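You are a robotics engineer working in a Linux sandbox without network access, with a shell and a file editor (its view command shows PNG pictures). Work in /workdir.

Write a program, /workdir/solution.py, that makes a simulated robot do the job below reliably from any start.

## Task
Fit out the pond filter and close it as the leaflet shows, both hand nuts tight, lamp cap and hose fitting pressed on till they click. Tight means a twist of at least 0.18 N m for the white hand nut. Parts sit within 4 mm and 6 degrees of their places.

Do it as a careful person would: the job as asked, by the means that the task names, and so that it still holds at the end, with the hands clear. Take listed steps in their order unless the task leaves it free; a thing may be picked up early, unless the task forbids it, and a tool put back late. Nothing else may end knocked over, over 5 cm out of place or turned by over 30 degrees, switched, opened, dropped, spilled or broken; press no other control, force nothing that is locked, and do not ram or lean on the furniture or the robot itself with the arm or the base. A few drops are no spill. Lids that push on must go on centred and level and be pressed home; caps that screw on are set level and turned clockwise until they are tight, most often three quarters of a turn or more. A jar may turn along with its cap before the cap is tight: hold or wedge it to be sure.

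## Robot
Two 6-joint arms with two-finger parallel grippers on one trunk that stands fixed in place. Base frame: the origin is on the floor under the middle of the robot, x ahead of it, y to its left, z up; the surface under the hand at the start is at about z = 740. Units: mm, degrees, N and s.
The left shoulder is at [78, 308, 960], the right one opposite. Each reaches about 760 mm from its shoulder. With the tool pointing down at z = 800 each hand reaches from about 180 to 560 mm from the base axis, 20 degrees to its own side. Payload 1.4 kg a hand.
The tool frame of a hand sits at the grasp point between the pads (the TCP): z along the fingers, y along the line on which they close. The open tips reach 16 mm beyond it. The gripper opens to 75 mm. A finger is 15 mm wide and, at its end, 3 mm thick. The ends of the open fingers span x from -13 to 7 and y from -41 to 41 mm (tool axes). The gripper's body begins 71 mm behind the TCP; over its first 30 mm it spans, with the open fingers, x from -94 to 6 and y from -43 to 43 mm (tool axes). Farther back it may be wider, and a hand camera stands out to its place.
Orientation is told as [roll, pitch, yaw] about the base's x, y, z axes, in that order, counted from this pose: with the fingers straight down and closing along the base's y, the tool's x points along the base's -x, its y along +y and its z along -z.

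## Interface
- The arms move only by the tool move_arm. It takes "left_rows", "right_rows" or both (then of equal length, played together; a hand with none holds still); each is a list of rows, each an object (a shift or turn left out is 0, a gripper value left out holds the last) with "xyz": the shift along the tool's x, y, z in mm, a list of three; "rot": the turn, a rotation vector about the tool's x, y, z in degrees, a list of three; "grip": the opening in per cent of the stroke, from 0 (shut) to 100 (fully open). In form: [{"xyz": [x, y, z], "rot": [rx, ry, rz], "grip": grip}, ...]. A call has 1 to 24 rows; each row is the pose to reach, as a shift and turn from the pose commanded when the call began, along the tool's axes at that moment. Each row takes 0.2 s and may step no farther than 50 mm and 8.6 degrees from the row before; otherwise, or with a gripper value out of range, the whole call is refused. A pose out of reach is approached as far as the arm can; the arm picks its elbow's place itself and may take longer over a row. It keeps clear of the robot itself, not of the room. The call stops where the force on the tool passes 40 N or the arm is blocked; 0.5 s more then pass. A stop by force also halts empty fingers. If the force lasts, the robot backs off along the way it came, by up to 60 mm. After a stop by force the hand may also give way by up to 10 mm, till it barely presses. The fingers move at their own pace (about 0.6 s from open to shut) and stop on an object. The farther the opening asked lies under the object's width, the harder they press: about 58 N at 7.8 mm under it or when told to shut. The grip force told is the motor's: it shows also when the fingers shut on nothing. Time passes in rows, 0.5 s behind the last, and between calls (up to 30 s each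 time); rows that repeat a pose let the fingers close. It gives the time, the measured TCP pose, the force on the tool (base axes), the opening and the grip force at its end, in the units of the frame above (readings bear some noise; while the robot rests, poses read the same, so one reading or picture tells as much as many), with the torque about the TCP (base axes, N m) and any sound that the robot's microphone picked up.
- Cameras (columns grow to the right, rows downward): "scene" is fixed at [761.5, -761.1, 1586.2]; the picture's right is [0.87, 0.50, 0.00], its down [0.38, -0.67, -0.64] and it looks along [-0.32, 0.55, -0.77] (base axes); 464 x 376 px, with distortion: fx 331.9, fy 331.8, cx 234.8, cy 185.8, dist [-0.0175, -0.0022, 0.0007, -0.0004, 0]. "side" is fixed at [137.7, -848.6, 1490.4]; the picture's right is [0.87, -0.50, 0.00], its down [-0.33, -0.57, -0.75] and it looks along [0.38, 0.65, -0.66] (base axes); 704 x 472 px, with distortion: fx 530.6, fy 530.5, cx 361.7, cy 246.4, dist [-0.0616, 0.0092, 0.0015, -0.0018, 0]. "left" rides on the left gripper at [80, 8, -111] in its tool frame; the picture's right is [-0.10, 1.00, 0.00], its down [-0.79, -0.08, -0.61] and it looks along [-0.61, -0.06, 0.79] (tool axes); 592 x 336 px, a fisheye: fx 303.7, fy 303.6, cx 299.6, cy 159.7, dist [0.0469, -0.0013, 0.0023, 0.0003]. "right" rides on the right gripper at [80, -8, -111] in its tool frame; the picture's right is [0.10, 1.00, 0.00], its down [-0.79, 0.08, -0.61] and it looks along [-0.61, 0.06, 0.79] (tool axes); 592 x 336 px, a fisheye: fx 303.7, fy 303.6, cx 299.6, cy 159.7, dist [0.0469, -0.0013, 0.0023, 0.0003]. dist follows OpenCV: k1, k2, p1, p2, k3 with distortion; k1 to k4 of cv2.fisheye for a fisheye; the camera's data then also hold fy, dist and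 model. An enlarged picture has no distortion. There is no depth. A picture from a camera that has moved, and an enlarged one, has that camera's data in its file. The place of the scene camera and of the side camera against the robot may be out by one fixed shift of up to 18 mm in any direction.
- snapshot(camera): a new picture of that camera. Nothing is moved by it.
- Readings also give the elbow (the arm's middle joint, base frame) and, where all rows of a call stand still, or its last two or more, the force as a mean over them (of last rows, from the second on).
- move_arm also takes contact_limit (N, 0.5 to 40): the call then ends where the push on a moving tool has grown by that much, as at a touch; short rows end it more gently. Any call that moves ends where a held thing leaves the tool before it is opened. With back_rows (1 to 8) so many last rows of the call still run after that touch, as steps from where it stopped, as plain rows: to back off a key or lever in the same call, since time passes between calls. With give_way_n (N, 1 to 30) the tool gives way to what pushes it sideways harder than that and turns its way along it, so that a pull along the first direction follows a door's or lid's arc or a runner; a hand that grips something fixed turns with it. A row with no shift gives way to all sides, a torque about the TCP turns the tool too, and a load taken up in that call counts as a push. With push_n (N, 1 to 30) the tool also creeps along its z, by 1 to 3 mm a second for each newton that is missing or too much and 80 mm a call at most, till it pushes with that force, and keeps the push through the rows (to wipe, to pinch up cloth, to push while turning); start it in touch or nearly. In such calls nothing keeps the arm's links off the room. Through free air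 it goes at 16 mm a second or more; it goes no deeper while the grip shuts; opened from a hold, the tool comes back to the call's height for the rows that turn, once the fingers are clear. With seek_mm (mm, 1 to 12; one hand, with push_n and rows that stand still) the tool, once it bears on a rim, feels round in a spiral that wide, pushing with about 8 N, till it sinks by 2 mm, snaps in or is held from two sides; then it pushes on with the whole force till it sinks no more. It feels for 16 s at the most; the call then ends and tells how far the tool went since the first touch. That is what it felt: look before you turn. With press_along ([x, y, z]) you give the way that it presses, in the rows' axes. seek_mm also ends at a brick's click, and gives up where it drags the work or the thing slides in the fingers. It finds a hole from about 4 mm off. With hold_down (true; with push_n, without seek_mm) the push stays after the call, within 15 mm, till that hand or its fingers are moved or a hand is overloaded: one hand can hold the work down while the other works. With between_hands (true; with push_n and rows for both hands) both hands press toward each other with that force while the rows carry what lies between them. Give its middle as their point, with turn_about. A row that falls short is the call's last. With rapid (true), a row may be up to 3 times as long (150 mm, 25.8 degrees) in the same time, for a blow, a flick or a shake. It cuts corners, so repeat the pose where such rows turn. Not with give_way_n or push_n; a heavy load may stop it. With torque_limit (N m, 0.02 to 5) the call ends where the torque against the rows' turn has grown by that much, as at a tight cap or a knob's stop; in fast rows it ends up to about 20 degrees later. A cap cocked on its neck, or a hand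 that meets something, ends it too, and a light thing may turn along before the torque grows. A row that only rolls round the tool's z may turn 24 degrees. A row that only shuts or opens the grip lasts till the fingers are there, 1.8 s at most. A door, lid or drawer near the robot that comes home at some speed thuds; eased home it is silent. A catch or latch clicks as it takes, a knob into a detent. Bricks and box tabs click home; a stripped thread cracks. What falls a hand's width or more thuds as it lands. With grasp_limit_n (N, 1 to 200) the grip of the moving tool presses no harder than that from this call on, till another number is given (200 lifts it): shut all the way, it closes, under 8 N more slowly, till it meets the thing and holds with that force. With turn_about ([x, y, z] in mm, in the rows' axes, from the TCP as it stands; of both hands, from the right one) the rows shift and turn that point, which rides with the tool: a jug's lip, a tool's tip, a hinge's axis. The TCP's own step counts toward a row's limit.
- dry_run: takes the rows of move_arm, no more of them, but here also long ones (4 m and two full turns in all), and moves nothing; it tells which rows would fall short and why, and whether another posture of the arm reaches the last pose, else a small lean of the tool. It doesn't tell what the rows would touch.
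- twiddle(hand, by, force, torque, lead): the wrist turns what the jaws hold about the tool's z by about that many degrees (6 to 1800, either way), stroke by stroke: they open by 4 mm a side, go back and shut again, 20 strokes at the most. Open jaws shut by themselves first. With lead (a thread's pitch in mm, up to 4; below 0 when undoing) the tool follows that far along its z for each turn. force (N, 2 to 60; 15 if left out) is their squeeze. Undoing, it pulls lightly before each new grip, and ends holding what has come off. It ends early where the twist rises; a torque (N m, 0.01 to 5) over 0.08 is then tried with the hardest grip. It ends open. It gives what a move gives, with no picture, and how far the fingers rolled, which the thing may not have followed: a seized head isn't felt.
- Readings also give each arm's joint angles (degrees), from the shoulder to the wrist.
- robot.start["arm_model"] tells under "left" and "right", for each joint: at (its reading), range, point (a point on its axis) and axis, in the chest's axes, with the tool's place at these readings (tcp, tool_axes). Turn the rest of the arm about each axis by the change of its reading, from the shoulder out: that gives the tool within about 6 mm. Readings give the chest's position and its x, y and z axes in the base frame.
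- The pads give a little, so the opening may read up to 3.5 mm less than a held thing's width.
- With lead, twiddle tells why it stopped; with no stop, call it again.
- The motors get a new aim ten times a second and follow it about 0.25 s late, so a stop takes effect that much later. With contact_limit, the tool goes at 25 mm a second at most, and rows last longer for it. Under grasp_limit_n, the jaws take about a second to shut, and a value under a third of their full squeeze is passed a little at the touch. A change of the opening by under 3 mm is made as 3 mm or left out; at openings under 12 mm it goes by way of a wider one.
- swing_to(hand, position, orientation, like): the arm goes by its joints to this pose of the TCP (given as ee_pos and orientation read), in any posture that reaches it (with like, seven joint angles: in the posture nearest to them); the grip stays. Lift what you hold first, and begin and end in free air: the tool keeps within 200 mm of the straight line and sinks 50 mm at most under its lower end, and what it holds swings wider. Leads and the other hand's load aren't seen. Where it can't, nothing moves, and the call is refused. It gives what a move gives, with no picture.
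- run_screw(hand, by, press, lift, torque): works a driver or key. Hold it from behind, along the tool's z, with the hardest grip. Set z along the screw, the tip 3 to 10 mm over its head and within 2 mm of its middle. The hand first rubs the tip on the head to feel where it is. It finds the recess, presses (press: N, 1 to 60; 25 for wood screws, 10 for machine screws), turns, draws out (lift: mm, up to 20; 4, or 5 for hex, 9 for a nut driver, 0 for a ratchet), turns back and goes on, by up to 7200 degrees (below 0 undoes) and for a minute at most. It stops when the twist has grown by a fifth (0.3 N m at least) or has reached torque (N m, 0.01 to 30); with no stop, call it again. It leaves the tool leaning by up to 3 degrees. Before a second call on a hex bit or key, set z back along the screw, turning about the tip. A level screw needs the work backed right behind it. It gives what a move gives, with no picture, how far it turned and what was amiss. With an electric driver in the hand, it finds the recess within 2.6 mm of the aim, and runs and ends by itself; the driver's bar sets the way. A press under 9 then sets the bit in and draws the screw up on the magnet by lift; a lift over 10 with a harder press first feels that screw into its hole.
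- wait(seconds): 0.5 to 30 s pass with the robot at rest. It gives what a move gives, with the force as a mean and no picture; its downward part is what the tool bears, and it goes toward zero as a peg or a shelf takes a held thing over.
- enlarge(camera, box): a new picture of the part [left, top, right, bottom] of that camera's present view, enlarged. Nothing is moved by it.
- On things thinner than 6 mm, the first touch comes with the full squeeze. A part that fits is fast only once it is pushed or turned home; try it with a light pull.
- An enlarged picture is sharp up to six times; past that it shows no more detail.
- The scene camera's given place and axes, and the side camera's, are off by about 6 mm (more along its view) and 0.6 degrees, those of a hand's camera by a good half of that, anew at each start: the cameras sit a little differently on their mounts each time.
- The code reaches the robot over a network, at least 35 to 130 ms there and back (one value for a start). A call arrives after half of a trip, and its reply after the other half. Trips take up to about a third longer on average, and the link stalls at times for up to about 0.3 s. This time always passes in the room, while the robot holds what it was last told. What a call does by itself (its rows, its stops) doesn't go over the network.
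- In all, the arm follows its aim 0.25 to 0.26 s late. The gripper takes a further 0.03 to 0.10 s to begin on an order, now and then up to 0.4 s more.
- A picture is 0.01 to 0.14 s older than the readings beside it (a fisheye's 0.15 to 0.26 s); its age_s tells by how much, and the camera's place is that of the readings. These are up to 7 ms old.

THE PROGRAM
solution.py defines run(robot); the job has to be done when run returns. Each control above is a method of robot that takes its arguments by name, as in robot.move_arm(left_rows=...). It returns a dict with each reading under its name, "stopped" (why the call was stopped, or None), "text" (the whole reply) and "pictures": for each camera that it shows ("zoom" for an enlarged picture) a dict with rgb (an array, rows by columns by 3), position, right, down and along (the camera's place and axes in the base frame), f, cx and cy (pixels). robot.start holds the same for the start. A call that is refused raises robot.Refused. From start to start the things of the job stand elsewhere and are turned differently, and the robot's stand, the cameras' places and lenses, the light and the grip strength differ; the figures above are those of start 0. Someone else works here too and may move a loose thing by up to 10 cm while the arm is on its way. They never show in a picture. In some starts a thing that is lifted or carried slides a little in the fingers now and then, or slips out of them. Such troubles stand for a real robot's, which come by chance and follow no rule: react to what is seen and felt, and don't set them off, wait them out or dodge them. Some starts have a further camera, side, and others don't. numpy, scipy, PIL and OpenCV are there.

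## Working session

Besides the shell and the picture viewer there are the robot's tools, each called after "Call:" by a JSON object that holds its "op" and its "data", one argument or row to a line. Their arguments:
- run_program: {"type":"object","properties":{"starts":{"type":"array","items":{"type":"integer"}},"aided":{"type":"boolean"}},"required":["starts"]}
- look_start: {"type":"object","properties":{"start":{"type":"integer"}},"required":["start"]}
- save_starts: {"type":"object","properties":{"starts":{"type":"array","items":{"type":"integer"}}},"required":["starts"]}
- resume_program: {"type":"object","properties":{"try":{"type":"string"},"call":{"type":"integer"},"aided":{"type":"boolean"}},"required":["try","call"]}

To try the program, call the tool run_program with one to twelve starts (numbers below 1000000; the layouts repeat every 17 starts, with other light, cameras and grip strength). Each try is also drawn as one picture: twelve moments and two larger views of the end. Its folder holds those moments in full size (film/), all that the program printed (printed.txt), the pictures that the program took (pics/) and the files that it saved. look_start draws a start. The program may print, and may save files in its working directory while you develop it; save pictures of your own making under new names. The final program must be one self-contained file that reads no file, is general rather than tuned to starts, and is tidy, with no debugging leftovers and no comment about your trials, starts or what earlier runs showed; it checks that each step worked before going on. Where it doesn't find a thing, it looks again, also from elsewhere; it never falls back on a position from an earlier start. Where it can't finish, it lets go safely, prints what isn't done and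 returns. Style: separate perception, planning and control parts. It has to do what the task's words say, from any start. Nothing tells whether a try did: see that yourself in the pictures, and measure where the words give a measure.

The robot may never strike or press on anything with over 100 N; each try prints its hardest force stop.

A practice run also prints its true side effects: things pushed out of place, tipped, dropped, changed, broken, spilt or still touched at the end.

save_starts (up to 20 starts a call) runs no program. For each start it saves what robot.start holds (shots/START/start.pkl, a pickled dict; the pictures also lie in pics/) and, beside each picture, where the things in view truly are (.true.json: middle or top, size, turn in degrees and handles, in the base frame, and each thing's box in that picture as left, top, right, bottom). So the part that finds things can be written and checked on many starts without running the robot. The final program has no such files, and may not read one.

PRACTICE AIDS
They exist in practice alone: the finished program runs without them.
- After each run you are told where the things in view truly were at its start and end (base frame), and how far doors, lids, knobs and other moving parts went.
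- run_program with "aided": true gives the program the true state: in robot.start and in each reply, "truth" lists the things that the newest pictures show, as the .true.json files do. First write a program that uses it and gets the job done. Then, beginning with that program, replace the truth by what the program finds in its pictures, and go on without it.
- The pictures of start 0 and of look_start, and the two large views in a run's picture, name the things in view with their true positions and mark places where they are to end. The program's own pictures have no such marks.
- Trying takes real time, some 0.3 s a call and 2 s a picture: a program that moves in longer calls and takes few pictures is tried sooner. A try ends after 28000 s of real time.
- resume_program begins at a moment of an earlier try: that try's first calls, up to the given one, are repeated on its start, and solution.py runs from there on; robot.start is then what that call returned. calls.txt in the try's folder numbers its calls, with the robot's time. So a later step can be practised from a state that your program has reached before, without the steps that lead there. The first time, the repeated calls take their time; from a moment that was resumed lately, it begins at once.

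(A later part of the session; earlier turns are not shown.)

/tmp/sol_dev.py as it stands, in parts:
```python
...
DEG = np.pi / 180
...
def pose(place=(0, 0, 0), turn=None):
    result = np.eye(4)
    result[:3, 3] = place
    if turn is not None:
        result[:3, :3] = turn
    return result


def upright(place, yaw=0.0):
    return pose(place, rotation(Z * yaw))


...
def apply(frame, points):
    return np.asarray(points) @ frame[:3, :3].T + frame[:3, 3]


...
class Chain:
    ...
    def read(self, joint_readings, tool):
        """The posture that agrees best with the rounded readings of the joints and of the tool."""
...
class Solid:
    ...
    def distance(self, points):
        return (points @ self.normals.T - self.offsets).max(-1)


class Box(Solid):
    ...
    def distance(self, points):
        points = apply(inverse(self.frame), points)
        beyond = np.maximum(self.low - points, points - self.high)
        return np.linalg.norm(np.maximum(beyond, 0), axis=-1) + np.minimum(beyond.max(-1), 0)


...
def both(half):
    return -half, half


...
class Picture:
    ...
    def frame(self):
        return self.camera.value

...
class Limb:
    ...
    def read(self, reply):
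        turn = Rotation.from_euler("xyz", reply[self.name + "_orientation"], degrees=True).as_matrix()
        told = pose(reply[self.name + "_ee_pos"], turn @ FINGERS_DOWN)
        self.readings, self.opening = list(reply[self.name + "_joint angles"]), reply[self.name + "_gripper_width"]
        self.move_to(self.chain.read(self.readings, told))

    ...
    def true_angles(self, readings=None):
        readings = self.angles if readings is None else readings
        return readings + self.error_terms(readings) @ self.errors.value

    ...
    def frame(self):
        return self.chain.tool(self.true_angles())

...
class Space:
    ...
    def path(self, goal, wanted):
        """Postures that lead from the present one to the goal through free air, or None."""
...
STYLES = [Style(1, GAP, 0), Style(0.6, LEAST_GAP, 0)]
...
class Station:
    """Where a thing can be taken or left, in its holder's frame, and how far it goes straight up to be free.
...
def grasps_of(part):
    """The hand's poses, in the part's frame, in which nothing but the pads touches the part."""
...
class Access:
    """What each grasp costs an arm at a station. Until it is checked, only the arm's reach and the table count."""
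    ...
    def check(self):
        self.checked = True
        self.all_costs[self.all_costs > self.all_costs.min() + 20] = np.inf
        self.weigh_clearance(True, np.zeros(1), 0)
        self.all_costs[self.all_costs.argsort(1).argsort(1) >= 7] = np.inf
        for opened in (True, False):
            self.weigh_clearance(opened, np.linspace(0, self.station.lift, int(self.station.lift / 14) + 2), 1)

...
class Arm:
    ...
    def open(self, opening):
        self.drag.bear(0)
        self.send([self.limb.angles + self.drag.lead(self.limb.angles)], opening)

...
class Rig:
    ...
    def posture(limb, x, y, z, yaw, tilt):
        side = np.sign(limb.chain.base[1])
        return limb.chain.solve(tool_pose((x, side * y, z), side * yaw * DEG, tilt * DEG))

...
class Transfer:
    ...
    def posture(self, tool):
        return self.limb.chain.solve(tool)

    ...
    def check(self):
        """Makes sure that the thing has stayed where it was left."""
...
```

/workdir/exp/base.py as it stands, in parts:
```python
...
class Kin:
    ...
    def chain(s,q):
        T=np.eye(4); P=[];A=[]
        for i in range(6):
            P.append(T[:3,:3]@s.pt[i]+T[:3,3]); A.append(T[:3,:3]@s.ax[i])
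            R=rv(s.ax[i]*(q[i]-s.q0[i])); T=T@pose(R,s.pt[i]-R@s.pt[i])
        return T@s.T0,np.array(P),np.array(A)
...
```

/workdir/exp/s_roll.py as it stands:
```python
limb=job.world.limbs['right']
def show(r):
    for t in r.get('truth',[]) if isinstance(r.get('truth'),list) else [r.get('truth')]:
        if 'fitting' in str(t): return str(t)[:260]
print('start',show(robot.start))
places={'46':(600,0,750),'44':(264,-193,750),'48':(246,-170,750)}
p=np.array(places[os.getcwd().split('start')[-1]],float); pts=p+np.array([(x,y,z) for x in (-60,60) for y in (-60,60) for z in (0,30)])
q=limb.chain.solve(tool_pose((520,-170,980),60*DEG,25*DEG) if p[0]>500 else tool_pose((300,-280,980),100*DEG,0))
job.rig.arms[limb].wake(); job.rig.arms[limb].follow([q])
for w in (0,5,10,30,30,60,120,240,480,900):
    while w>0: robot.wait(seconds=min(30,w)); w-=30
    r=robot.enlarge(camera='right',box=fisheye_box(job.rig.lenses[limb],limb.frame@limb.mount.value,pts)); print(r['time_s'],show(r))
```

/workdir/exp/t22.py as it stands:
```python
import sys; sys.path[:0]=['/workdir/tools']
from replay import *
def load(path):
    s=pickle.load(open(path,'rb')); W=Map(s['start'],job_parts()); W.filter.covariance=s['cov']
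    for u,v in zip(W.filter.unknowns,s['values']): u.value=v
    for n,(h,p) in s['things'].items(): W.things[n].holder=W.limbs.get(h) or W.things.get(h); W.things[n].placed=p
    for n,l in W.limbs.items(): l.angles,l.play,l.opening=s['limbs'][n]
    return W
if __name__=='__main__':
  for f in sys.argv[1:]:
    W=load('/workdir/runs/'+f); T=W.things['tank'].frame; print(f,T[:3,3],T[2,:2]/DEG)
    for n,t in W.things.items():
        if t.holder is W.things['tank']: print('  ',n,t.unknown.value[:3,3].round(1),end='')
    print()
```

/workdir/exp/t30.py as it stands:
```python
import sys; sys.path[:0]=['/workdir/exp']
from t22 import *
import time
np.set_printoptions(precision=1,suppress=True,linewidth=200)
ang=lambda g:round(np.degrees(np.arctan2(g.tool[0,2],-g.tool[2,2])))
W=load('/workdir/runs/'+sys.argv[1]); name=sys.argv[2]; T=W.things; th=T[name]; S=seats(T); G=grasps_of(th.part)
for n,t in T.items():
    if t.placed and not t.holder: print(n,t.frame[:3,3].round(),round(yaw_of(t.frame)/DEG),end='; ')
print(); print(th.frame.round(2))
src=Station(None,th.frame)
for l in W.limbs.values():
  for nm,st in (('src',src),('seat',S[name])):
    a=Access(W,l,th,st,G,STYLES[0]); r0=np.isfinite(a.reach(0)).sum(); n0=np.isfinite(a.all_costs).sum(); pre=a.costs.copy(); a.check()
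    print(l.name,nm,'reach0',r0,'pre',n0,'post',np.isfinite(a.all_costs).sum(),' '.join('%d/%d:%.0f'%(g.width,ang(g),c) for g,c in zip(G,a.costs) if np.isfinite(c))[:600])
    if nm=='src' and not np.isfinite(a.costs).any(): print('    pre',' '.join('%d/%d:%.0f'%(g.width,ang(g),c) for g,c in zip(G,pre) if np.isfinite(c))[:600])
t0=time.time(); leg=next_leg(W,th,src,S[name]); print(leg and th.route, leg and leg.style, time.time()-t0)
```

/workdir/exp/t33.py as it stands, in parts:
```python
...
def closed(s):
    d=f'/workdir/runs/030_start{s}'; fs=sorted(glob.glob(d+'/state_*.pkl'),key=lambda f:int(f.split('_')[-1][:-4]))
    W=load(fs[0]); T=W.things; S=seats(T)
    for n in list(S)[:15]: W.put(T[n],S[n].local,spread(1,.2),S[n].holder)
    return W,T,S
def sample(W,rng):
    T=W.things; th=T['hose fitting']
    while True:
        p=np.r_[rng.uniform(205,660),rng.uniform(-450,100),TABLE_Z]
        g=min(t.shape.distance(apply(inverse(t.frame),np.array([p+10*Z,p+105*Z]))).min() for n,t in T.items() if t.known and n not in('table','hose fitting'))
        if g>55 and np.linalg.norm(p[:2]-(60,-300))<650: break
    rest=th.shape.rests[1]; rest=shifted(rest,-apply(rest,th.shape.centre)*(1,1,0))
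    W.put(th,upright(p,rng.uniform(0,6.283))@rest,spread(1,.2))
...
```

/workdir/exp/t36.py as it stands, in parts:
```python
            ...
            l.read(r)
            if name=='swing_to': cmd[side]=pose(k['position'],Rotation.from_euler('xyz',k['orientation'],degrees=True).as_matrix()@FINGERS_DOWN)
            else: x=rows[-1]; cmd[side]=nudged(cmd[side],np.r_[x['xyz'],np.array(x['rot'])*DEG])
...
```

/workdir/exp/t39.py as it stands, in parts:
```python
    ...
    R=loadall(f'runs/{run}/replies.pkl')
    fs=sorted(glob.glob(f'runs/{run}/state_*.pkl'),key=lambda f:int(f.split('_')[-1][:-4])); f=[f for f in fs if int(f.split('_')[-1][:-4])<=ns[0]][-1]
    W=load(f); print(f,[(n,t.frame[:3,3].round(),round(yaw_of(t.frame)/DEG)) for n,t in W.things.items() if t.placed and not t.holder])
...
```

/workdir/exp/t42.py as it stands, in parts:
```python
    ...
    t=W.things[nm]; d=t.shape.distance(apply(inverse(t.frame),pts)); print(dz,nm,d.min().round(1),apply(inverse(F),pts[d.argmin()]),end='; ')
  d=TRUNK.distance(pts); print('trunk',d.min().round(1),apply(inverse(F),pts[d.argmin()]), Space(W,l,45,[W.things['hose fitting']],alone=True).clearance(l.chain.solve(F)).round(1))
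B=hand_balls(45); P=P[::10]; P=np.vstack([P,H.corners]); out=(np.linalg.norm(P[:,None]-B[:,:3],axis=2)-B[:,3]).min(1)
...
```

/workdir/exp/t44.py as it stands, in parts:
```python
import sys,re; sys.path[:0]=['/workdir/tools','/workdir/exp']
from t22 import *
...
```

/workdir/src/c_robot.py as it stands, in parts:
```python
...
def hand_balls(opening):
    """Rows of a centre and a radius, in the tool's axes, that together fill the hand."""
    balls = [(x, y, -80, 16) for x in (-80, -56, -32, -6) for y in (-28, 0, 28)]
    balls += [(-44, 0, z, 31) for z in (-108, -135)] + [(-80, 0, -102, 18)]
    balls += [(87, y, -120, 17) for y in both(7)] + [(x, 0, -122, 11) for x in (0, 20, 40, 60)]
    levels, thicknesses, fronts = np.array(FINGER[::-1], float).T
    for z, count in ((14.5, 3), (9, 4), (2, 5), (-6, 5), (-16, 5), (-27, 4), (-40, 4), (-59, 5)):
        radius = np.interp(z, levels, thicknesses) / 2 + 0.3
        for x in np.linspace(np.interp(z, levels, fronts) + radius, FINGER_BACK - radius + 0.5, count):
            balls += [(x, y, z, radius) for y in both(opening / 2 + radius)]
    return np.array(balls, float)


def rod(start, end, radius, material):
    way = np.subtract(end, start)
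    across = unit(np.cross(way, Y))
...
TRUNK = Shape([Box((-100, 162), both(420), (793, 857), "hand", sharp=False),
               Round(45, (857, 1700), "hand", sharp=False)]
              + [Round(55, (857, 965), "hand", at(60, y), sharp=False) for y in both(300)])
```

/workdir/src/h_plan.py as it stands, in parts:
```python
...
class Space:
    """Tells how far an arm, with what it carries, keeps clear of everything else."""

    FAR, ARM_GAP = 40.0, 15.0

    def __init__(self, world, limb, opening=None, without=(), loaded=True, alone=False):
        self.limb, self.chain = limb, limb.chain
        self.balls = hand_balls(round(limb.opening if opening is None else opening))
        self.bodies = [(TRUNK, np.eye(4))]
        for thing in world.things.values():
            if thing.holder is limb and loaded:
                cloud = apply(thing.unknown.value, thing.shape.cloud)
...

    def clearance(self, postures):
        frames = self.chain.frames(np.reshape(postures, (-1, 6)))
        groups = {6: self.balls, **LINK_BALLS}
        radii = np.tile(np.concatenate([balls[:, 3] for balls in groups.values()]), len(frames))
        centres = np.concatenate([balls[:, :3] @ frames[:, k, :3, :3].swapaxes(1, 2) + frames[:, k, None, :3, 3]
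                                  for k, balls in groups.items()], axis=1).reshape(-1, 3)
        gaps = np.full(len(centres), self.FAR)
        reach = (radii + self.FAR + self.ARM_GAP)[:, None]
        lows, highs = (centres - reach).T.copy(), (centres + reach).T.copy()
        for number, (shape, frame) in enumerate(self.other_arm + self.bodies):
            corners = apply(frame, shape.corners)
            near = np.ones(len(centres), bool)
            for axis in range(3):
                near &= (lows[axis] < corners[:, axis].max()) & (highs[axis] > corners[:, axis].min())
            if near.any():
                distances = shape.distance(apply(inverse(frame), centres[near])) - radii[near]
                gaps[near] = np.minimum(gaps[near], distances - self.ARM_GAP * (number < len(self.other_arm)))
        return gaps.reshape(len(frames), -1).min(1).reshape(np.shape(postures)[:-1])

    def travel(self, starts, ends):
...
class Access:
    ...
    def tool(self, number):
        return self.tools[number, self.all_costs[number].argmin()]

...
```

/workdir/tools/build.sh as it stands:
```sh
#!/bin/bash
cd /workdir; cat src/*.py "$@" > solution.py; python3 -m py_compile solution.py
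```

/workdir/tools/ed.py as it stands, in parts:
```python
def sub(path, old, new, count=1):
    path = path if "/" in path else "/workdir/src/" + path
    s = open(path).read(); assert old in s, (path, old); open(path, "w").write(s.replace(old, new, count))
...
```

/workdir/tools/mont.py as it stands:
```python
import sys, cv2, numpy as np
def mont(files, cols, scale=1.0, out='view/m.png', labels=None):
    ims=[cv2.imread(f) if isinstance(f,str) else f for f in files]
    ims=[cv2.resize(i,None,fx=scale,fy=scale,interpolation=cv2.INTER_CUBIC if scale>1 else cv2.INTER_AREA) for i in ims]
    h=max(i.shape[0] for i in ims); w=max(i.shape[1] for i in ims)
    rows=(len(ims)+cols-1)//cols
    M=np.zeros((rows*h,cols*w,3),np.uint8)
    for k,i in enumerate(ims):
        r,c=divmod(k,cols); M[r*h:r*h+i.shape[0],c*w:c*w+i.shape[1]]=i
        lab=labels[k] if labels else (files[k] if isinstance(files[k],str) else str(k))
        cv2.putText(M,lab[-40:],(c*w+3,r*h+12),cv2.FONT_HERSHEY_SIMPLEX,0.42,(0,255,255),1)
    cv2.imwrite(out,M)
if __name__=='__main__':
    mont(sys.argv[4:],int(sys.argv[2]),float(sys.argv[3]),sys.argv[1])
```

```bash
cd /workdir; sed -i "s/print(r\['time_s'\],show(r))/print(DEV['time'],show(r))/" exp/s_roll.py; sed -i 's/for w in (0,5,10,30,30,60,120,240,480,900)/for w in (0,10,30,60,120,240,480,900)/' exp/s_roll.py
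```

```text
(no output)
```

Call:
{"op": "run_program", "data": {
  "starts": [46],
  "aided": true
}}

```text
start 46: the program ran to its end; ended at 1884 s after 72 calls; force stops 0; side effects: none; picture: runs/036_start46/film.png
truly, at the start (base frame, mm): filter tank middle [454.0, 83.0, 804.0], turned -88.0 degrees; yellow divider middle [255.0, 87.0, 792.0], turned 17.0 degrees; white divider middle [297.0, 100.0, 792.0], turned 17.0 degrees; grey standpipe middle [366.0, 632.0, 784.0], turned -160.0 degrees; orange cartridge middle [503.0, 309.0, 786.0], turned 138.0 degrees; purple cartridge middle [435.0, 483.0, 786.0], turned -92.0 degrees; blue filter pad middle [592.0, 511.0, 787.0], turned -33.0 degrees; red filter pad middle [304.0, 318.0, 787.0], turned 57.0 degrees; green filter pad middle [619.0, 159.0, 787.0], turned -10.0 degrees; black filter brush middle [617.0, 321.0, 786.0], turned -99.0 degrees; black filter brush middle [268.0, 423.0, 786.0], turned -105.0 degrees; black filter brush middle [302.0, 525.0, 786.0], turned -109.0 degrees; green filter lid middle [453.0, -192.0, 755.0], turned -6.0 degrees; ultraviolet lamp middle [308.0, -12.0, 801.0], turned -73.0 degrees; white hand nut middle [216.0, -320.0, 749.0], turned 74.0 degrees; white hand nut middle [475.0, -404.0, 749.0], turned -115.0 degrees
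truly, at the end (base frame, mm): filter tank middle [454.0, 83.0, 804.0], turned -88.0 degrees; yellow divider middle [255.0, 87.0, 792.0], turned 17.0 degrees; white divider middle [297.0, 100.0, 792.0], turned 17.0 degrees; grey standpipe middle [366.0, 632.0, 784.0], turned -160.0 degrees; orange cartridge middle [503.0, 309.0, 786.0], turned 138.0 degrees; purple cartridge middle [435.0, 483.0, 786.0], turned -92.0 degrees; blue filter pad middle [592.0, 511.0, 787.0], turned -33.0 degrees; red filter pad middle [304.0, 318.0, 787.0], turned 57.0 degrees; green filter pad middle [619.0, 159.0, 787.0], turned -10.0 degrees; black filter brush middle [617.0, 321.0, 786.0], turned -99.0 degrees; black filter brush middle [268.0, 423.0, 786.0], turned -105.0 degrees; black filter brush middle [302.0, 525.0, 786.0], turned -109.0 degrees; green filter lid middle [453.0, -192.0, 755.0], turned -6.0 degrees; ultraviolet lamp middle [308.0, -12.0, 801.0], turned -73.0 degrees; white hand nut middle [216.0, -320.0, 749.0], turned 74.0 degrees; white hand nut middle [475.0, -404.0, 749.0], turned -115.0 degrees
start None
5.3 None
16.1 None
46.9 None
108.2 None
230.9 None
475.9 None
965.6 None
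1883.7 None
done 0 calls 72 cpu 1
```

```bash
cd /workdir; echo '{}' > dev.json; python tools/mont.py view/m.png 4 0.5 runs/036_start46/pics/*zoom.png
```

```text
(no output)
```

View /workdir/view/m.png

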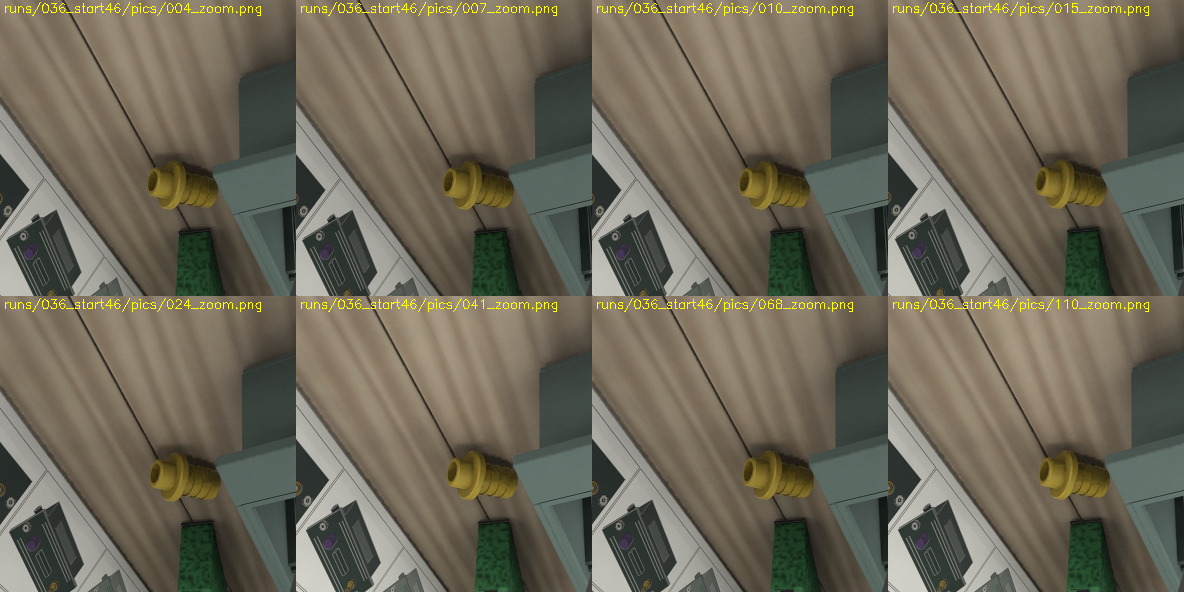

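```bash
cd /workdir; python - <<'E'
import cv2,glob,numpy as np
out=[]
for run in ('032_start46',):
  fs=sorted(glob.glob(f'runs/{run}/film/*.png'))
  for f in fs:
    im=cv2.imread(f); h,w=im.shape[:2]; cx,cy=int(w*0.607),int(h*0.505)
    c=cv2.resize(im[cy-35:cy+35,cx-35:cx+35],None,fx=3,fy=3,interpolation=cv2.INTER_CUBIC); cv2.putText(c,f.split('/')[-1],(2,14),0,.5,(0,255,255)); out.append(c)
cv2.imwrite('view/m.png',np.vstack([np.hstack(out[k:k+6]) for k in range(0,len(out),6)]))
E
```

```text
(no output)
```

View /workdir/view/m.png

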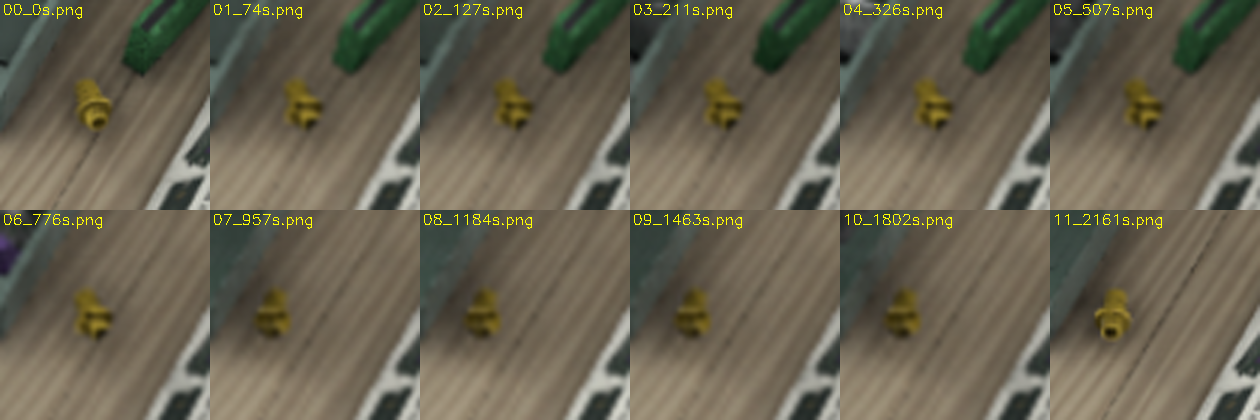

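```bash
cd /workdir; cat > exp/t45.py <<'E'
import sys; sys.path[:0]=['/workdir/tools','/workdir/exp']
from t22 import *
import re
out=[]
for run in sys.argv[1:]:
    fs=sorted(glob.glob(f'runs/{run}/state_*.pkl'),key=lambda f:int(f.split('_')[-1][:-4])); W=load(fs[1]); p=W.things['hose fitting'].frame[:3,3]
    st=pickle.load(open(fs[1],'rb'))['start']; films=sorted(glob.glob(f'runs/{run}/film/*.png')); h,w=cv2.imread(films[0]).shape[:2]
    c=[c for c in st['pictures'].values() if c['rgb'].shape[:2]==(h,w)][0]; d=p-np.array(c['position']); z=d@c['along']; u=int(c['cx']+c['f']*(d@c['right'])/z); v=int(c['cy']+c['f']*(d@c['down'])/z)
    print(run,[(l.split()[1],l.split()[4][:5]) for l in open(f'runs/{run}/log.txt') if 'BEGIN' in l][6:14])
    row=[]
    for f in films:
        im=cv2.imread(f); x=cv2.resize(im[v-18:v+18,u-18:u+18],None,fx=3,fy=3,interpolation=cv2.INTER_CUBIC); cv2.putText(x,f.split('_')[-1][:-4],(2,12),0,.45,(0,255,255)); row.append(x)
    out.append(np.hstack(row))
cv2.imwrite('view/m.png',np.vstack(out))
E
python exp/t45.py 032_start46 032_start34 032_start35 032_start36 032_start37 032_start38 032_start42 032_start48
```

```text
Traceback (most recent call last):
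  File "/workdir/exp/t45.py", line 8, in <module>
    c=[c for c in st['pictures'].values() if c['rgb'].shape[:2]==(h,w)][0]; d=p-np.array(c['position']); z=d@c['along']; u=int(c['cx']+c['f']*(d@c['right'])/z); v=int(c['cy']+c['f']*(d@c['down'])/z)
      ~~~~~~~~~~~~~~~~~~~~~~~~~~~~~~~~~~~~~~~~~~~~~~~~~~~~~~~~~~~~~~~~~^^^
IndexError: list index out of range
```

View /workdir/view/m.png

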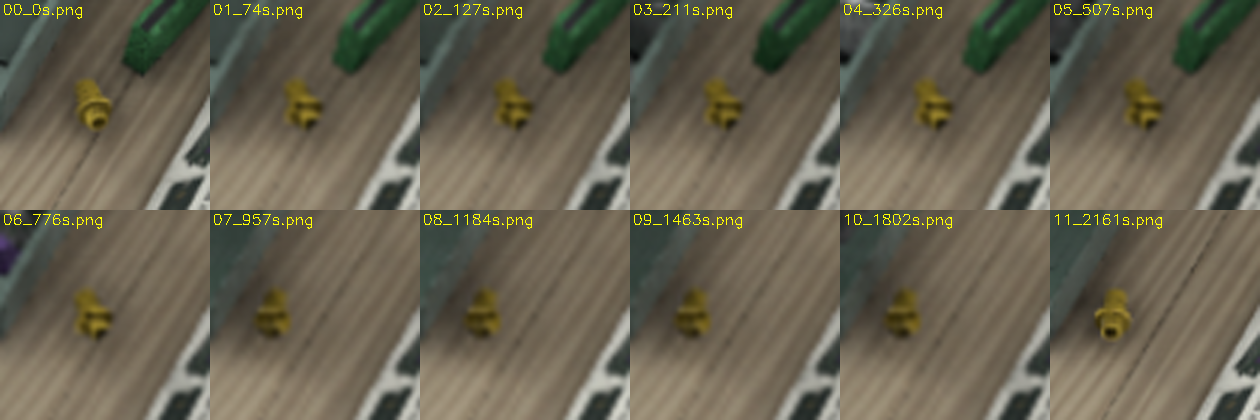

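```bash
cd /workdir; python - <<'E'
import re
s=open('exp/t45.py').read()
s=s.replace("c=[c for c in st['pictures'].values() if c['rgb'].shape[:2]==(h,w)][0];","c=st['pictures']['scene']; k=w/c['rgb'].shape[1];").replace("u=int(c['cx']+c['f']*(d@c['right'])/z); v=int(c['cy']+c['f']*(d@c['down'])/z)","u=int(k*(c['cx']+c['f']*(d@c['right'])/z)); v=int(k*(c['cy']+c['f']*(d@c['down'])/z))")
open('exp/t45.py','w').write(s)
E
python exp/t45.py 032_start46 032_start34 032_start35 032_start36 032_start37 032_start38 032_start42 032_start48
```

```text
032_start46 [('459', 'red'), ('522', 'green'), ('583', 'stand'), ('667', 'purpl'), ('744', 'orang'), ('797', 'lid'), ('911', 'nut'), ('1427', 'nut')]
032_start34 [('497', 'red'), ('571', 'green'), ('680', 'stand'), ('820', 'purpl'), ('924', 'orang'), ('1024', 'lid'), ('1159', 'nut'), ('1857', 'nut')]
032_start35 [('450', 'red'), ('519', 'green'), ('616', 'stand'), ('684', 'purpl'), ('786', 'orang'), ('880', 'lid'), ('948', 'nut'), ('1438', 'nut')]
032_start36 [('565', 'red'), ('631', 'green'), ('685', 'stand'), ('1060', 'purpl'), ('1147', 'orang'), ('1208', 'lid'), ('1290', 'nut'), ('1786', 'nut')]
032_start37 [('490', 'red'), ('552', 'green'), ('618', 'stand'), ('686', 'purpl'), ('740', 'orang'), ('802', 'lid'), ('908', 'nut'), ('1422', 'nut')]
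032_start38 [('498', 'red'), ('566', 'green'), ('629', 'stand'), ('702', 'purpl'), ('811', 'orang'), ('883', 'lid'), ('988', 'nut'), ('1487', 'nut')]
032_start42 [('511', 'red'), ('578', 'green'), ('637', 'stand'), ('698', 'purpl'), ('751', 'orang'), ('816', 'lid'), ('975', 'nut')]
032_start48 [('488', 'red'), ('552', 'green'), ('624', 'stand'), ('691', 'purpl'), ('753', 'orang'), ('816', 'lid'), ('913', 'nut'), ('1381', 'nut')]
```

View /workdir/view/m.png

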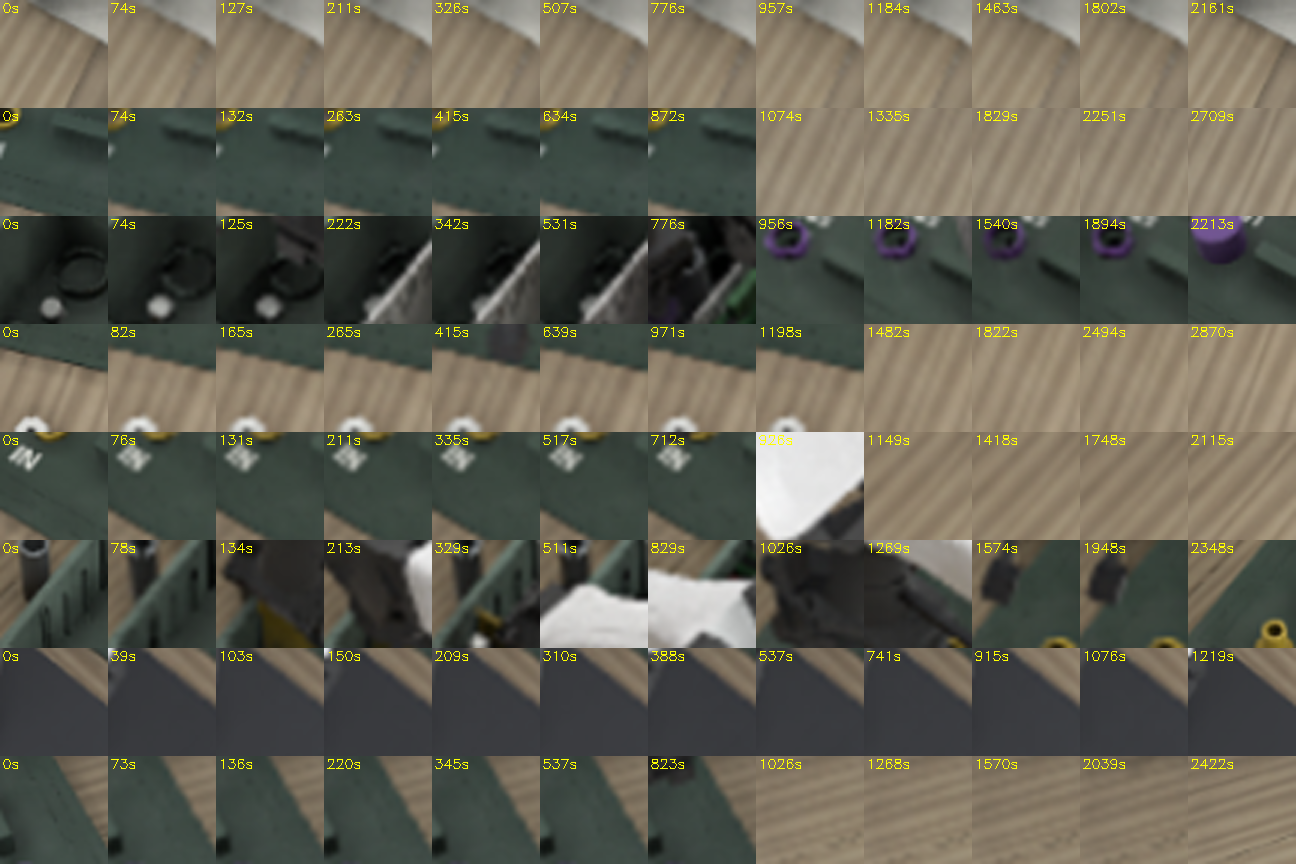

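```bash
cd /workdir; cat exp/t33.py; cat > exp/t46.py <<'E'
import sys; sys.path[:0]=['/workdir/tools','/workdir/exp']
from t22 import *
np.set_printoptions(precision=1,suppress=True,linewidth=200)
rows=[]
for d in sorted(glob.glob('runs/02[6-9]_start*')+glob.glob('runs/03[0-2]_start*')):
    fs=sorted(glob.glob(f'{d}/state_*.pkl'),key=lambda f:int(f.split('_')[-1][:-4]))
    if len(fs)<3: continue
    try: W=load(fs[1])
    except Exception as e: continue
    T=W.things; f=T['hose fitting']; n=int(d.split('start')[-1])
    if not f.placed: rows.append((n%17,d[5:],'unplaced')); continue
    F=f.frame; rows.append((n%17,d[5:],F[:2,3].round(),'axis',round(np.degrees(np.arctan2(F[1,2],F[0,2]))),'up %.1f'%F[2,2],'tank',T['tank'].frame[:2,3].round(),'leaf',T['leaflet'].frame[:2,3].round(),'rack',T['rack'].frame[:2,3].round()))
for r in sorted(rows,key=lambda r:r[:2]): print(*r)
E
python exp/t46.py
```

```text
import sys,glob,time; sys.path[:0]=['/workdir/exp']
from t22 import *
def closed(s):
    d=f'/workdir/runs/030_start{s}'; fs=sorted(glob.glob(d+'/state_*.pkl'),key=lambda f:int(f.split('_')[-1][:-4]))
    W=load(fs[0]); T=W.things; S=seats(T)
    for n in list(S)[:15]: W.put(T[n],S[n].local,spread(1,.2),S[n].holder)
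    return W,T,S
def sample(W,rng):
    T=W.things; th=T['hose fitting']
    while True:
        p=np.r_[rng.uniform(205,660),rng.uniform(-450,100),TABLE_Z]
        g=min(t.shape.distance(apply(inverse(t.frame),np.array([p+10*Z,p+105*Z]))).min() for n,t in T.items() if t.known and n not in('table','hose fitting'))
        if g>55 and np.linalg.norm(p[:2]-(60,-300))<650: break
    rest=th.shape.rests[1]; rest=shifted(rest,-apply(rest,th.shape.centre)*(1,1,0))
    W.put(th,upright(p,rng.uniform(0,6.283))@rest,spread(1,.2))
if __name__=='__main__':
  C=collections.Counter()
  for s in range(23,32):
    W,T,S=closed(s); th=T['hose fitting']; G=grasps_of(th.part); rng=np.random.default_rng(s)
    for k in range(25):
        sample(W,rng); res=None
        for i,st in enumerate(STYLES):
            A=[Access(W,l,th,Station(None,th.frame),G,st) for l in W.limbs.values()]
            for a in A: a.check()
            ws={g.width for a in A for g,c in zip(G,a.costs) if np.isfinite(c)}
            if ws: res=(i,'ends' if ws=={48} else ''); break
        C[res]+=1
        if res is None: print(s,T['tank'].frame[:2,3].round(),th.frame[:2,3].round(),round(np.degrees(np.arctan2(th.frame[1,2],th.frame[0,2]))))
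  print(C)
0 029_start17 [ 347. -193.] axis 146 up -0.2 tank [520. -62.] leaf [680. -46.] rack [296.  16.]
0 032_start34 [ 350. -195.] axis 146 up -0.2 tank [523. -65.] leaf [682. -48.] rack [298.  14.]
1 029_start18 [ 337. -175.] axis -172 up -0.2 tank [477. -19.] leaf [685. -15.] rack [265.  19.]
1 032_start35 [ 338. -177.] axis -172 up -0.2 tank [478. -21.] leaf [687. -16.] rack [266.  18.]
2 029_start19 [358. -98.] axis 37 up -0.2 tank [532.  32.] leaf [675.  41.] rack [362. 134.]
2 032_start36 [ 356. -101.] axis 36 up -0.2 tank [532.  28.] leaf [673.  35.] rack [362. 131.]
3 032_start37 [252. -82.] axis -180 up 1.0 tank [426.  38.] leaf [623.  56.] rack [236. 113.]
4 029_start21 [646. -66.] axis -164 up -0.2 tank [466.  26.] leaf [697.  20.] rack [292.  35.]
4 032_start38 [646. -67.] axis -164 up -0.2 tank [466.  25.] leaf [697.  20.] rack [292.  34.]
5 027_start5 [ 214. -377.] axis 66 up -0.2 tank [411.  43.] leaf [623.  67.] rack [245.   9.]
5 028_start5 [412. 136.] axis -96 up 1.0 tank [409.  42.] leaf [622.  67.] rack [245.   9.]
5 029_start22 [ 214. -377.] axis 66 up -0.2 tank [411.  42.] leaf [624.  66.] rack [246.   9.]
6 030_start23 [ 307. -185.] axis 127 up 1.0 tank [489. -55.] leaf [672. -78.] rack [287.  31.]
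7 030_start24 [ 247. -120.] axis 176 up -0.2 tank [410.  41.] leaf [589. -66.] rack [234.  69.]
8 030_start25 [ 341. -151.] axis -179 up -0.2 tank [514.  39.] leaf [641. -22.] rack [317.  92.]
8 032_start42 [ 341. -151.] axis -179 up -0.2 tank [514.  38.] leaf [642. -24.] rack [317.  92.]
9 030_start26 [337. -53.] axis -91 up -0.2 tank [492.  68.] leaf [631. 158.] rack [245. 114.]
10 030_start27 [ 264. -196.] axis 156 up -0.2 tank [406. -99.] leaf [ 632. -142.] rack [257. -18.]
10 032_start44 [ 266. -191.] axis 156 up -0.2 tank [407. -92.] leaf [ 633. -131.] rack [256. -14.]
11 030_start28 [ 232. -390.] axis 109 up -0.2 tank [399.  62.] leaf [621.  30.] rack [243.  46.]
12 030_start29 [613.   3.] axis 132 up -0.2 tank [454.  79.] leaf [686.  85.] rack [275.  91.]
12 032_start46 [609.   5.] axis 132 up -0.2 tank [455.  78.] leaf [687.  83.] rack [278.  91.]
13 030_start30 [ 274. -194.] axis 25 up -0.2 tank [483. -35.] leaf [677. -53.] rack [305.   3.]
14 030_start31 [ 222. -142.] axis 27 up -0.2 tank [391.  12.] leaf [619. -34.] rack [236.  59.]
14 032_start48 [ 219. -145.] axis 27 up -0.2 tank [389.   6.] leaf [618. -43.] rack [236.  56.]
```

```bash
cd /workdir; cp -r src backups/src_c9a; cat tools/ed.py; python - <<'E'
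import sys; sys.path.insert(0,'tools')
from ed import *
sub('c_robot.py','''            balls += [(x, y, z, radius) for y in both(opening / 2 + radius)]
''','''            balls += [(x, y, z, radius) for y in both(opening / 2 + radius)]
    for x, out, z in ((-43, 13.5, -34), (-58, 17, -43), (-73, 20, -52), (-91, 22, -63), (5, 13.5, -34), (5, 22, -58),
                      (5, 22, -70)):
        balls += [(x, y, z, 3.5) for y in both(opening / 2 + out)]
    balls += [(x, y, z, 4) for x, z in ((95, -105), (100, -124)) for y in both(16)]
''')
sub('c_robot.py','(857, 965)','(857, 1000)')
E
tools/build.sh tools/hooks.py; cat > exp/t47.py <<'E'
import sys,re; sys.path[:0]=['/workdir/tools','/workdir/exp']
from t22 import *
np.set_printoptions(precision=1,suppress=True,linewidth=220)
hits,free=pickle.load(open('/tmp/hits.pkl','rb')); B=hand_balls(45); G=collections.defaultdict(list); al=[]
for F,s,a in hits:
    d=TRUNK.distance(apply(F,B[:,:3]))-B[:,3]; i=d.argmin(); G[tuple(np.round([B[i,0],abs(B[i,1]),B[i,2],B[i,3]]).astype(int).tolist())].append(d[i]); al.append(d[i])
for k,v in sorted(G.items()):
    if len(v)>2: print(k,len(v),np.percentile(v,[0,25,50,75,100]))
print(np.percentile(al,[0,5,25,50,75,90,95,100]))
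E
python exp/t47.py
```

```text
def sub(path, old, new, count=1):
    path = path if "/" in path else "/workdir/src/" + path
    s = open(path).read(); assert old in s, (path, old); open(path, "w").write(s.replace(old, new, count))
def between(path, start, end, new):
    """replaces from the start marker up to (not including) the end marker (None: to the end of the file)"""
    path = path if "/" in path else "/workdir/src/" + path
    s = open(path).read(); a = s.index(start); b = s.index(end, a + 1) if end else len(s)
    open(path, "w").write(s[:a] + new + s[b:])
(-91, 44, -63, 4) 46 [0.4 2.4 2.9 3.3 7.9]
(-80, 28, -80, 16) 10 [-0.8  2.3  2.6  2.9  3.6]
(-77, 35, -59, 12) 7 [1.  3.4 5.4 5.7 6.7]
(-73, 42, -52, 4) 3 [1.5 2.9 4.4 4.4 4.5]
(-23, 35, -59, 12) 3 [ 3.5  5.8  8.2  9.2 10.3]
(-6, 28, -80, 16) 4 [-1.6  0.5  5.6  9.9 10. ]
(1, 29, -27, 7) 4 [1.3 2.6 3.6 5.  7.5]
(3, 27, -16, 4) 5 [1.  1.4 2.  2.4 3.4]
(4, 26, -6, 3) 5 [2.4 2.9 3.1 3.2 3.7]
(5, 25, 2, 2) 11 [ 0.7  1.3  1.8  2.6 10.2]
(5, 36, -34, 4) 14 [ 0.1  1.2  1.5  2.9 13.1]
(5, 44, -70, 4) 46 [-1.   0.2  0.7  1.   8.4]
(5, 44, -58, 4) 54 [-1.2  0.8  1.5  2.5  7.2]
(6, 24, 9, 2) 5 [1.2 1.3 1.5 1.7 1.8]
(6, 24, 14, 1) 6 [1.1 1.8 2.2 3.1 3.4]
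(87, 7, -120, 17) 23 [-17.3 -11.   -6.6  -4.3   3.2]
(95, 16, -105, 4) 26 [-9.  -6.6 -4.6 -3.   2.3]
(100, 16, -124, 4) 30 [-16.3  -3.9  -1.4   0.2   7.2]
[-17.3  -8.1   0.    1.4   2.8   4.2   7.2  14.3]
```

```bash
cd /workdir; python - <<'E'
import sys; sys.path.insert(0,'tools')
from ed import *
sub('c_robot.py','''    balls += [(x, y, z, 4) for x, z in ((95, -105), (100, -124)) for y in both(16)]
''','')
sub('h_plan.py','FAR, ARM_GAP = 40.0, 15.0','FAR, ARM_GAP, TRUNK_GAP = 40.0, 15.0, 4.0')
sub('h_plan.py','''    def clearance(self, postures):
        frames = self.chain.frames(np.reshape(postures, (-1, 6)))
''','''    def clearance(self, postures):
        """The least gap in each posture. The robot keeps off its trunk by its readings, so these count as well."""
        true = np.reshape(postures, (-1, 6))
        told = self.chain.tool(true + self.limb.angles - self.limb.true_angles())
        hand = self.balls[:, :3] @ told[:, :3, :3].swapaxes(1, 2) + told[:, None, :3, 3]
        gaps = self.gaps(true)
        near = hand[..., 0].min(1) < TRUNK.high[0] + self.FAR
        if near.any():
            to_trunk = TRUNK.distance(hand[near].reshape(-1, 3)).reshape(near.sum(), -1) - self.balls[:, 3]
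            gaps[near] = np.minimum(gaps[near], to_trunk.min(1) - self.TRUNK_GAP)
        return gaps.reshape(np.shape(postures)[:-1])

    def gaps(self, postures):
        frames = self.chain.frames(postures)
''')
sub('h_plan.py','''        return gaps.reshape(len(frames), -1).min(1).reshape(np.shape(postures)[:-1])
''','''        return gaps.reshape(len(frames), -1).min(1)
''')
E
tools/build.sh tools/hooks.py; sed -n 110,160p src/b_solids.py; grep -n "def fitting_shape" -A12 src/c_things.py; grep -n "def on_axis" -A6 src/c_things.py; grep -n "^Hold" -B3 -A3 src/c_things.py; time python exp/t33.py
```

```text
        self.radius = np.linalg.norm(self.corners - self.centre, axis=1).max()

    def edges(self, eye):
        return np.vstack([line for solid in self.seen if solid.sharp for line in solid.edges(eye)])

    def distance(self, points):
        return np.min([solid.distance(points) for solid in self.solids], axis=0)

    def joined(self, other, frame):
        return Shape(self.solids + [solid.moved(frame) for solid in other.solids],
                     self.marks + [mark.moved(frame) for mark in other.marks])

    def cloud(self):
        """Points spread over its surface."""
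        axes = [np.linspace(low, high, int((high - low) / 16) + 2) for low, high in zip(self.low, self.high)]
        points = np.stack(np.meshgrid(*axes), -1).reshape(-1, 3)
        corners = np.vstack([solid.corners[::3 if len(solid.corners) > 8 else 1] for solid in self.solids])
        return np.vstack([points[abs(self.distance(points)) < 2], corners])

    def weight_centre(self):
        return np.average([solid.centre for solid in self.solids], axis=0, weights=[s.volume for s in self.solids])

    def rests(self):
        """The poses, standing first, in which it can lie on a top when it is tipped about its y."""
        profile, centre = self.corners[:, ::2], self.weight_centre[::2]
        hull, result = ConvexHull(profile), [np.eye(4)]
        for ends, (x, z, offset) in sorted(zip(hull.simplices, hull.equations), key=lambda side: side[1][1]):
            along = (profile[ends] - centre) @ [z, -x]
            if x > -1e-6 and z > -0.5 and min(along.max(), -along.min()) > max(2, -0.1 * (centre @ [x, z] + offset)):
                result.append(pose(-offset * Z, rotation(Y * np.arctan2(x, -z))))
        return result


def at(x, y=0.0):
    return pose((x, y, 0))


def both(half):
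    return -half, half


def mouth(radius, z, frame=np.eye(4)):
    return Round(radius, (z - 0.05, z + 0.05), "any", frame)

81:def fitting_shape():
82-    barbs = [Round((11.7, 10.4), zs, "yellow") for zs in ((26.2, 33.2), (33.2, 40.2), (40.2, 48))]
83-    return Shape([Round(10, (0, 12), "yellow"), Round(17, (12, 18), "yellow"), Round(10.6, (18, 26.2), "yellow")] + barbs,
84-                 [mouth(7.2, 0), mouth(7, 48)])
85-
86-
87-def rack_shape():
88-    rails = [Box((x + 2.7 * side, x + 10 * side), both(49.8), (7.7, 29.7), "rack") for x in both(22) for side in (-1, 1)]
89-    return Shape([Box(both(36), (-128, 72), (0, 7.7), "rack"), Round(12.8, (7.7, 33.4), "rack", at(0, -110))] + rails)
90-
91-
92-def leaflet_shape():
93-    board = pose((0, 0, 3), rotation(Y * 30 * DEG))
135:def on_axis(*rows):
136-    return [Hold(pose(Z * z), *rest) for z, *rest in rows]
137-
138-
139-def job_parts():
140-    """The things of the job, in the order in which they are best searched for."""
141-    across = 90 * DEG
107-
108-# Where the fingers may close on a part: along the y of a frame. With the part's width there, a cost,
109-# and how much nearer to their tips than the middle of the pads they take it.
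110:Hold = collections.namedtuple("Hold", "frame width cost retreat", defaults=[0])
111-
112-
113-class Part:
27 [406. -99.] [538. -35.] -2
Counter({(0, ''): 219, (1, ''): 3, (0, 'ends'): 1, (5, ''): 1, None: 1})
real	0m11.721s
user	0m11.830s
sys	0m0.084s
```

```bash
cd /workdir; cat > exp/t48.py <<'E'
import sys; sys.path[:0]=['/workdir/exp']
from t33 import *
def level(W,th,F):
    G=grasps_of(th.part)
    for i,st in enumerate(STYLES):
        A=[Access(W,l,th,Station(None,F),G,st) for l in W.limbs.values()]
        for a in A: a.check()
        if any(np.isfinite(a.costs).any() for a in A): return min(i,2)
    return 9
def rolled(F,a):
    apex=apply(F,Z*83); return upright(apex*(1,1,0),a)@pose(-apex*(1,1,0))@F
if __name__=='__main__':
  C=collections.Counter()
  for s in range(23,32):
    W,T,S=closed(s); th=T['hose fitting']; rng=np.random.default_rng(s)
    for k in range(60):
        sample(W,rng); F=th.frame.copy()
        if np.linalg.norm(F[:2,3]-T['tank'].frame[:2,3])>260: continue
        R=rolled(F,rng.choice([-1,1])*28*DEG)
        for n in ('lid','nut 1','nut 2','lamp'): T[n].placed=False
        a=level(W,th,F)
        for n in ('lid','nut 1','nut 2','lamp'): T[n].placed=True
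        b=level(W,th,R); C[a,b]+=1
        if 9 in (a,b): print(s,a,b,T['tank'].frame[:2,3].round(),R[:2,3].round(),round(np.degrees(np.arctan2(R[1,2],R[0,2]))))
  print(sorted(C.items()))
E
time python exp/t48.py; for f in 032_start44/state_1009 032_start48/state_938 032_start46/state_1041; do python exp/t30.py $f.pkl "hose fitting" | tail -1; done
```

```text
27 9 9 [406. -99.] [549.   3.] -30
27 0 9 [406. -99.] [ 582. -118.] -128
27 0 9 [406. -99.] [537. -12.] -22
27 0 9 [406. -99.] [ 248. -253.] -156
27 0 9 [406. -99.] [ 524. -162.] 17
27 0 9 [406. -99.] [ 585. -106.] -134
28 9 9 [399.  62.] [512.  37.] 1
[((0, 0), 69), ((0, 1), 4), ((0, 9), 5), ((1, 0), 4), ((2, 0), 2), ((9, 9), 2)]
([('right', array([ 343., -505.,  760.]), 12), ('right', array([ 437., -215.,  852.]), 67), ('right', array([411.,  -1., 848.]), 0)], np.float64(31.7)) Style(reserve=0.6, gap=3, swivel=0) 11.20656967163086
([('right', array([ 396., -391.,  761.]), 12), ('right', array([351.,  70., 853.]), 67), ('left', array([386., 104., 848.]), 0)], np.float64(33.7)) Style(reserve=0.6, gap=4, swivel=-0.5235987755982988) 15.581780195236206
None None 18.964790105819702
real	0m12.778s
user	0m12.928s
sys	0m0.052s
```

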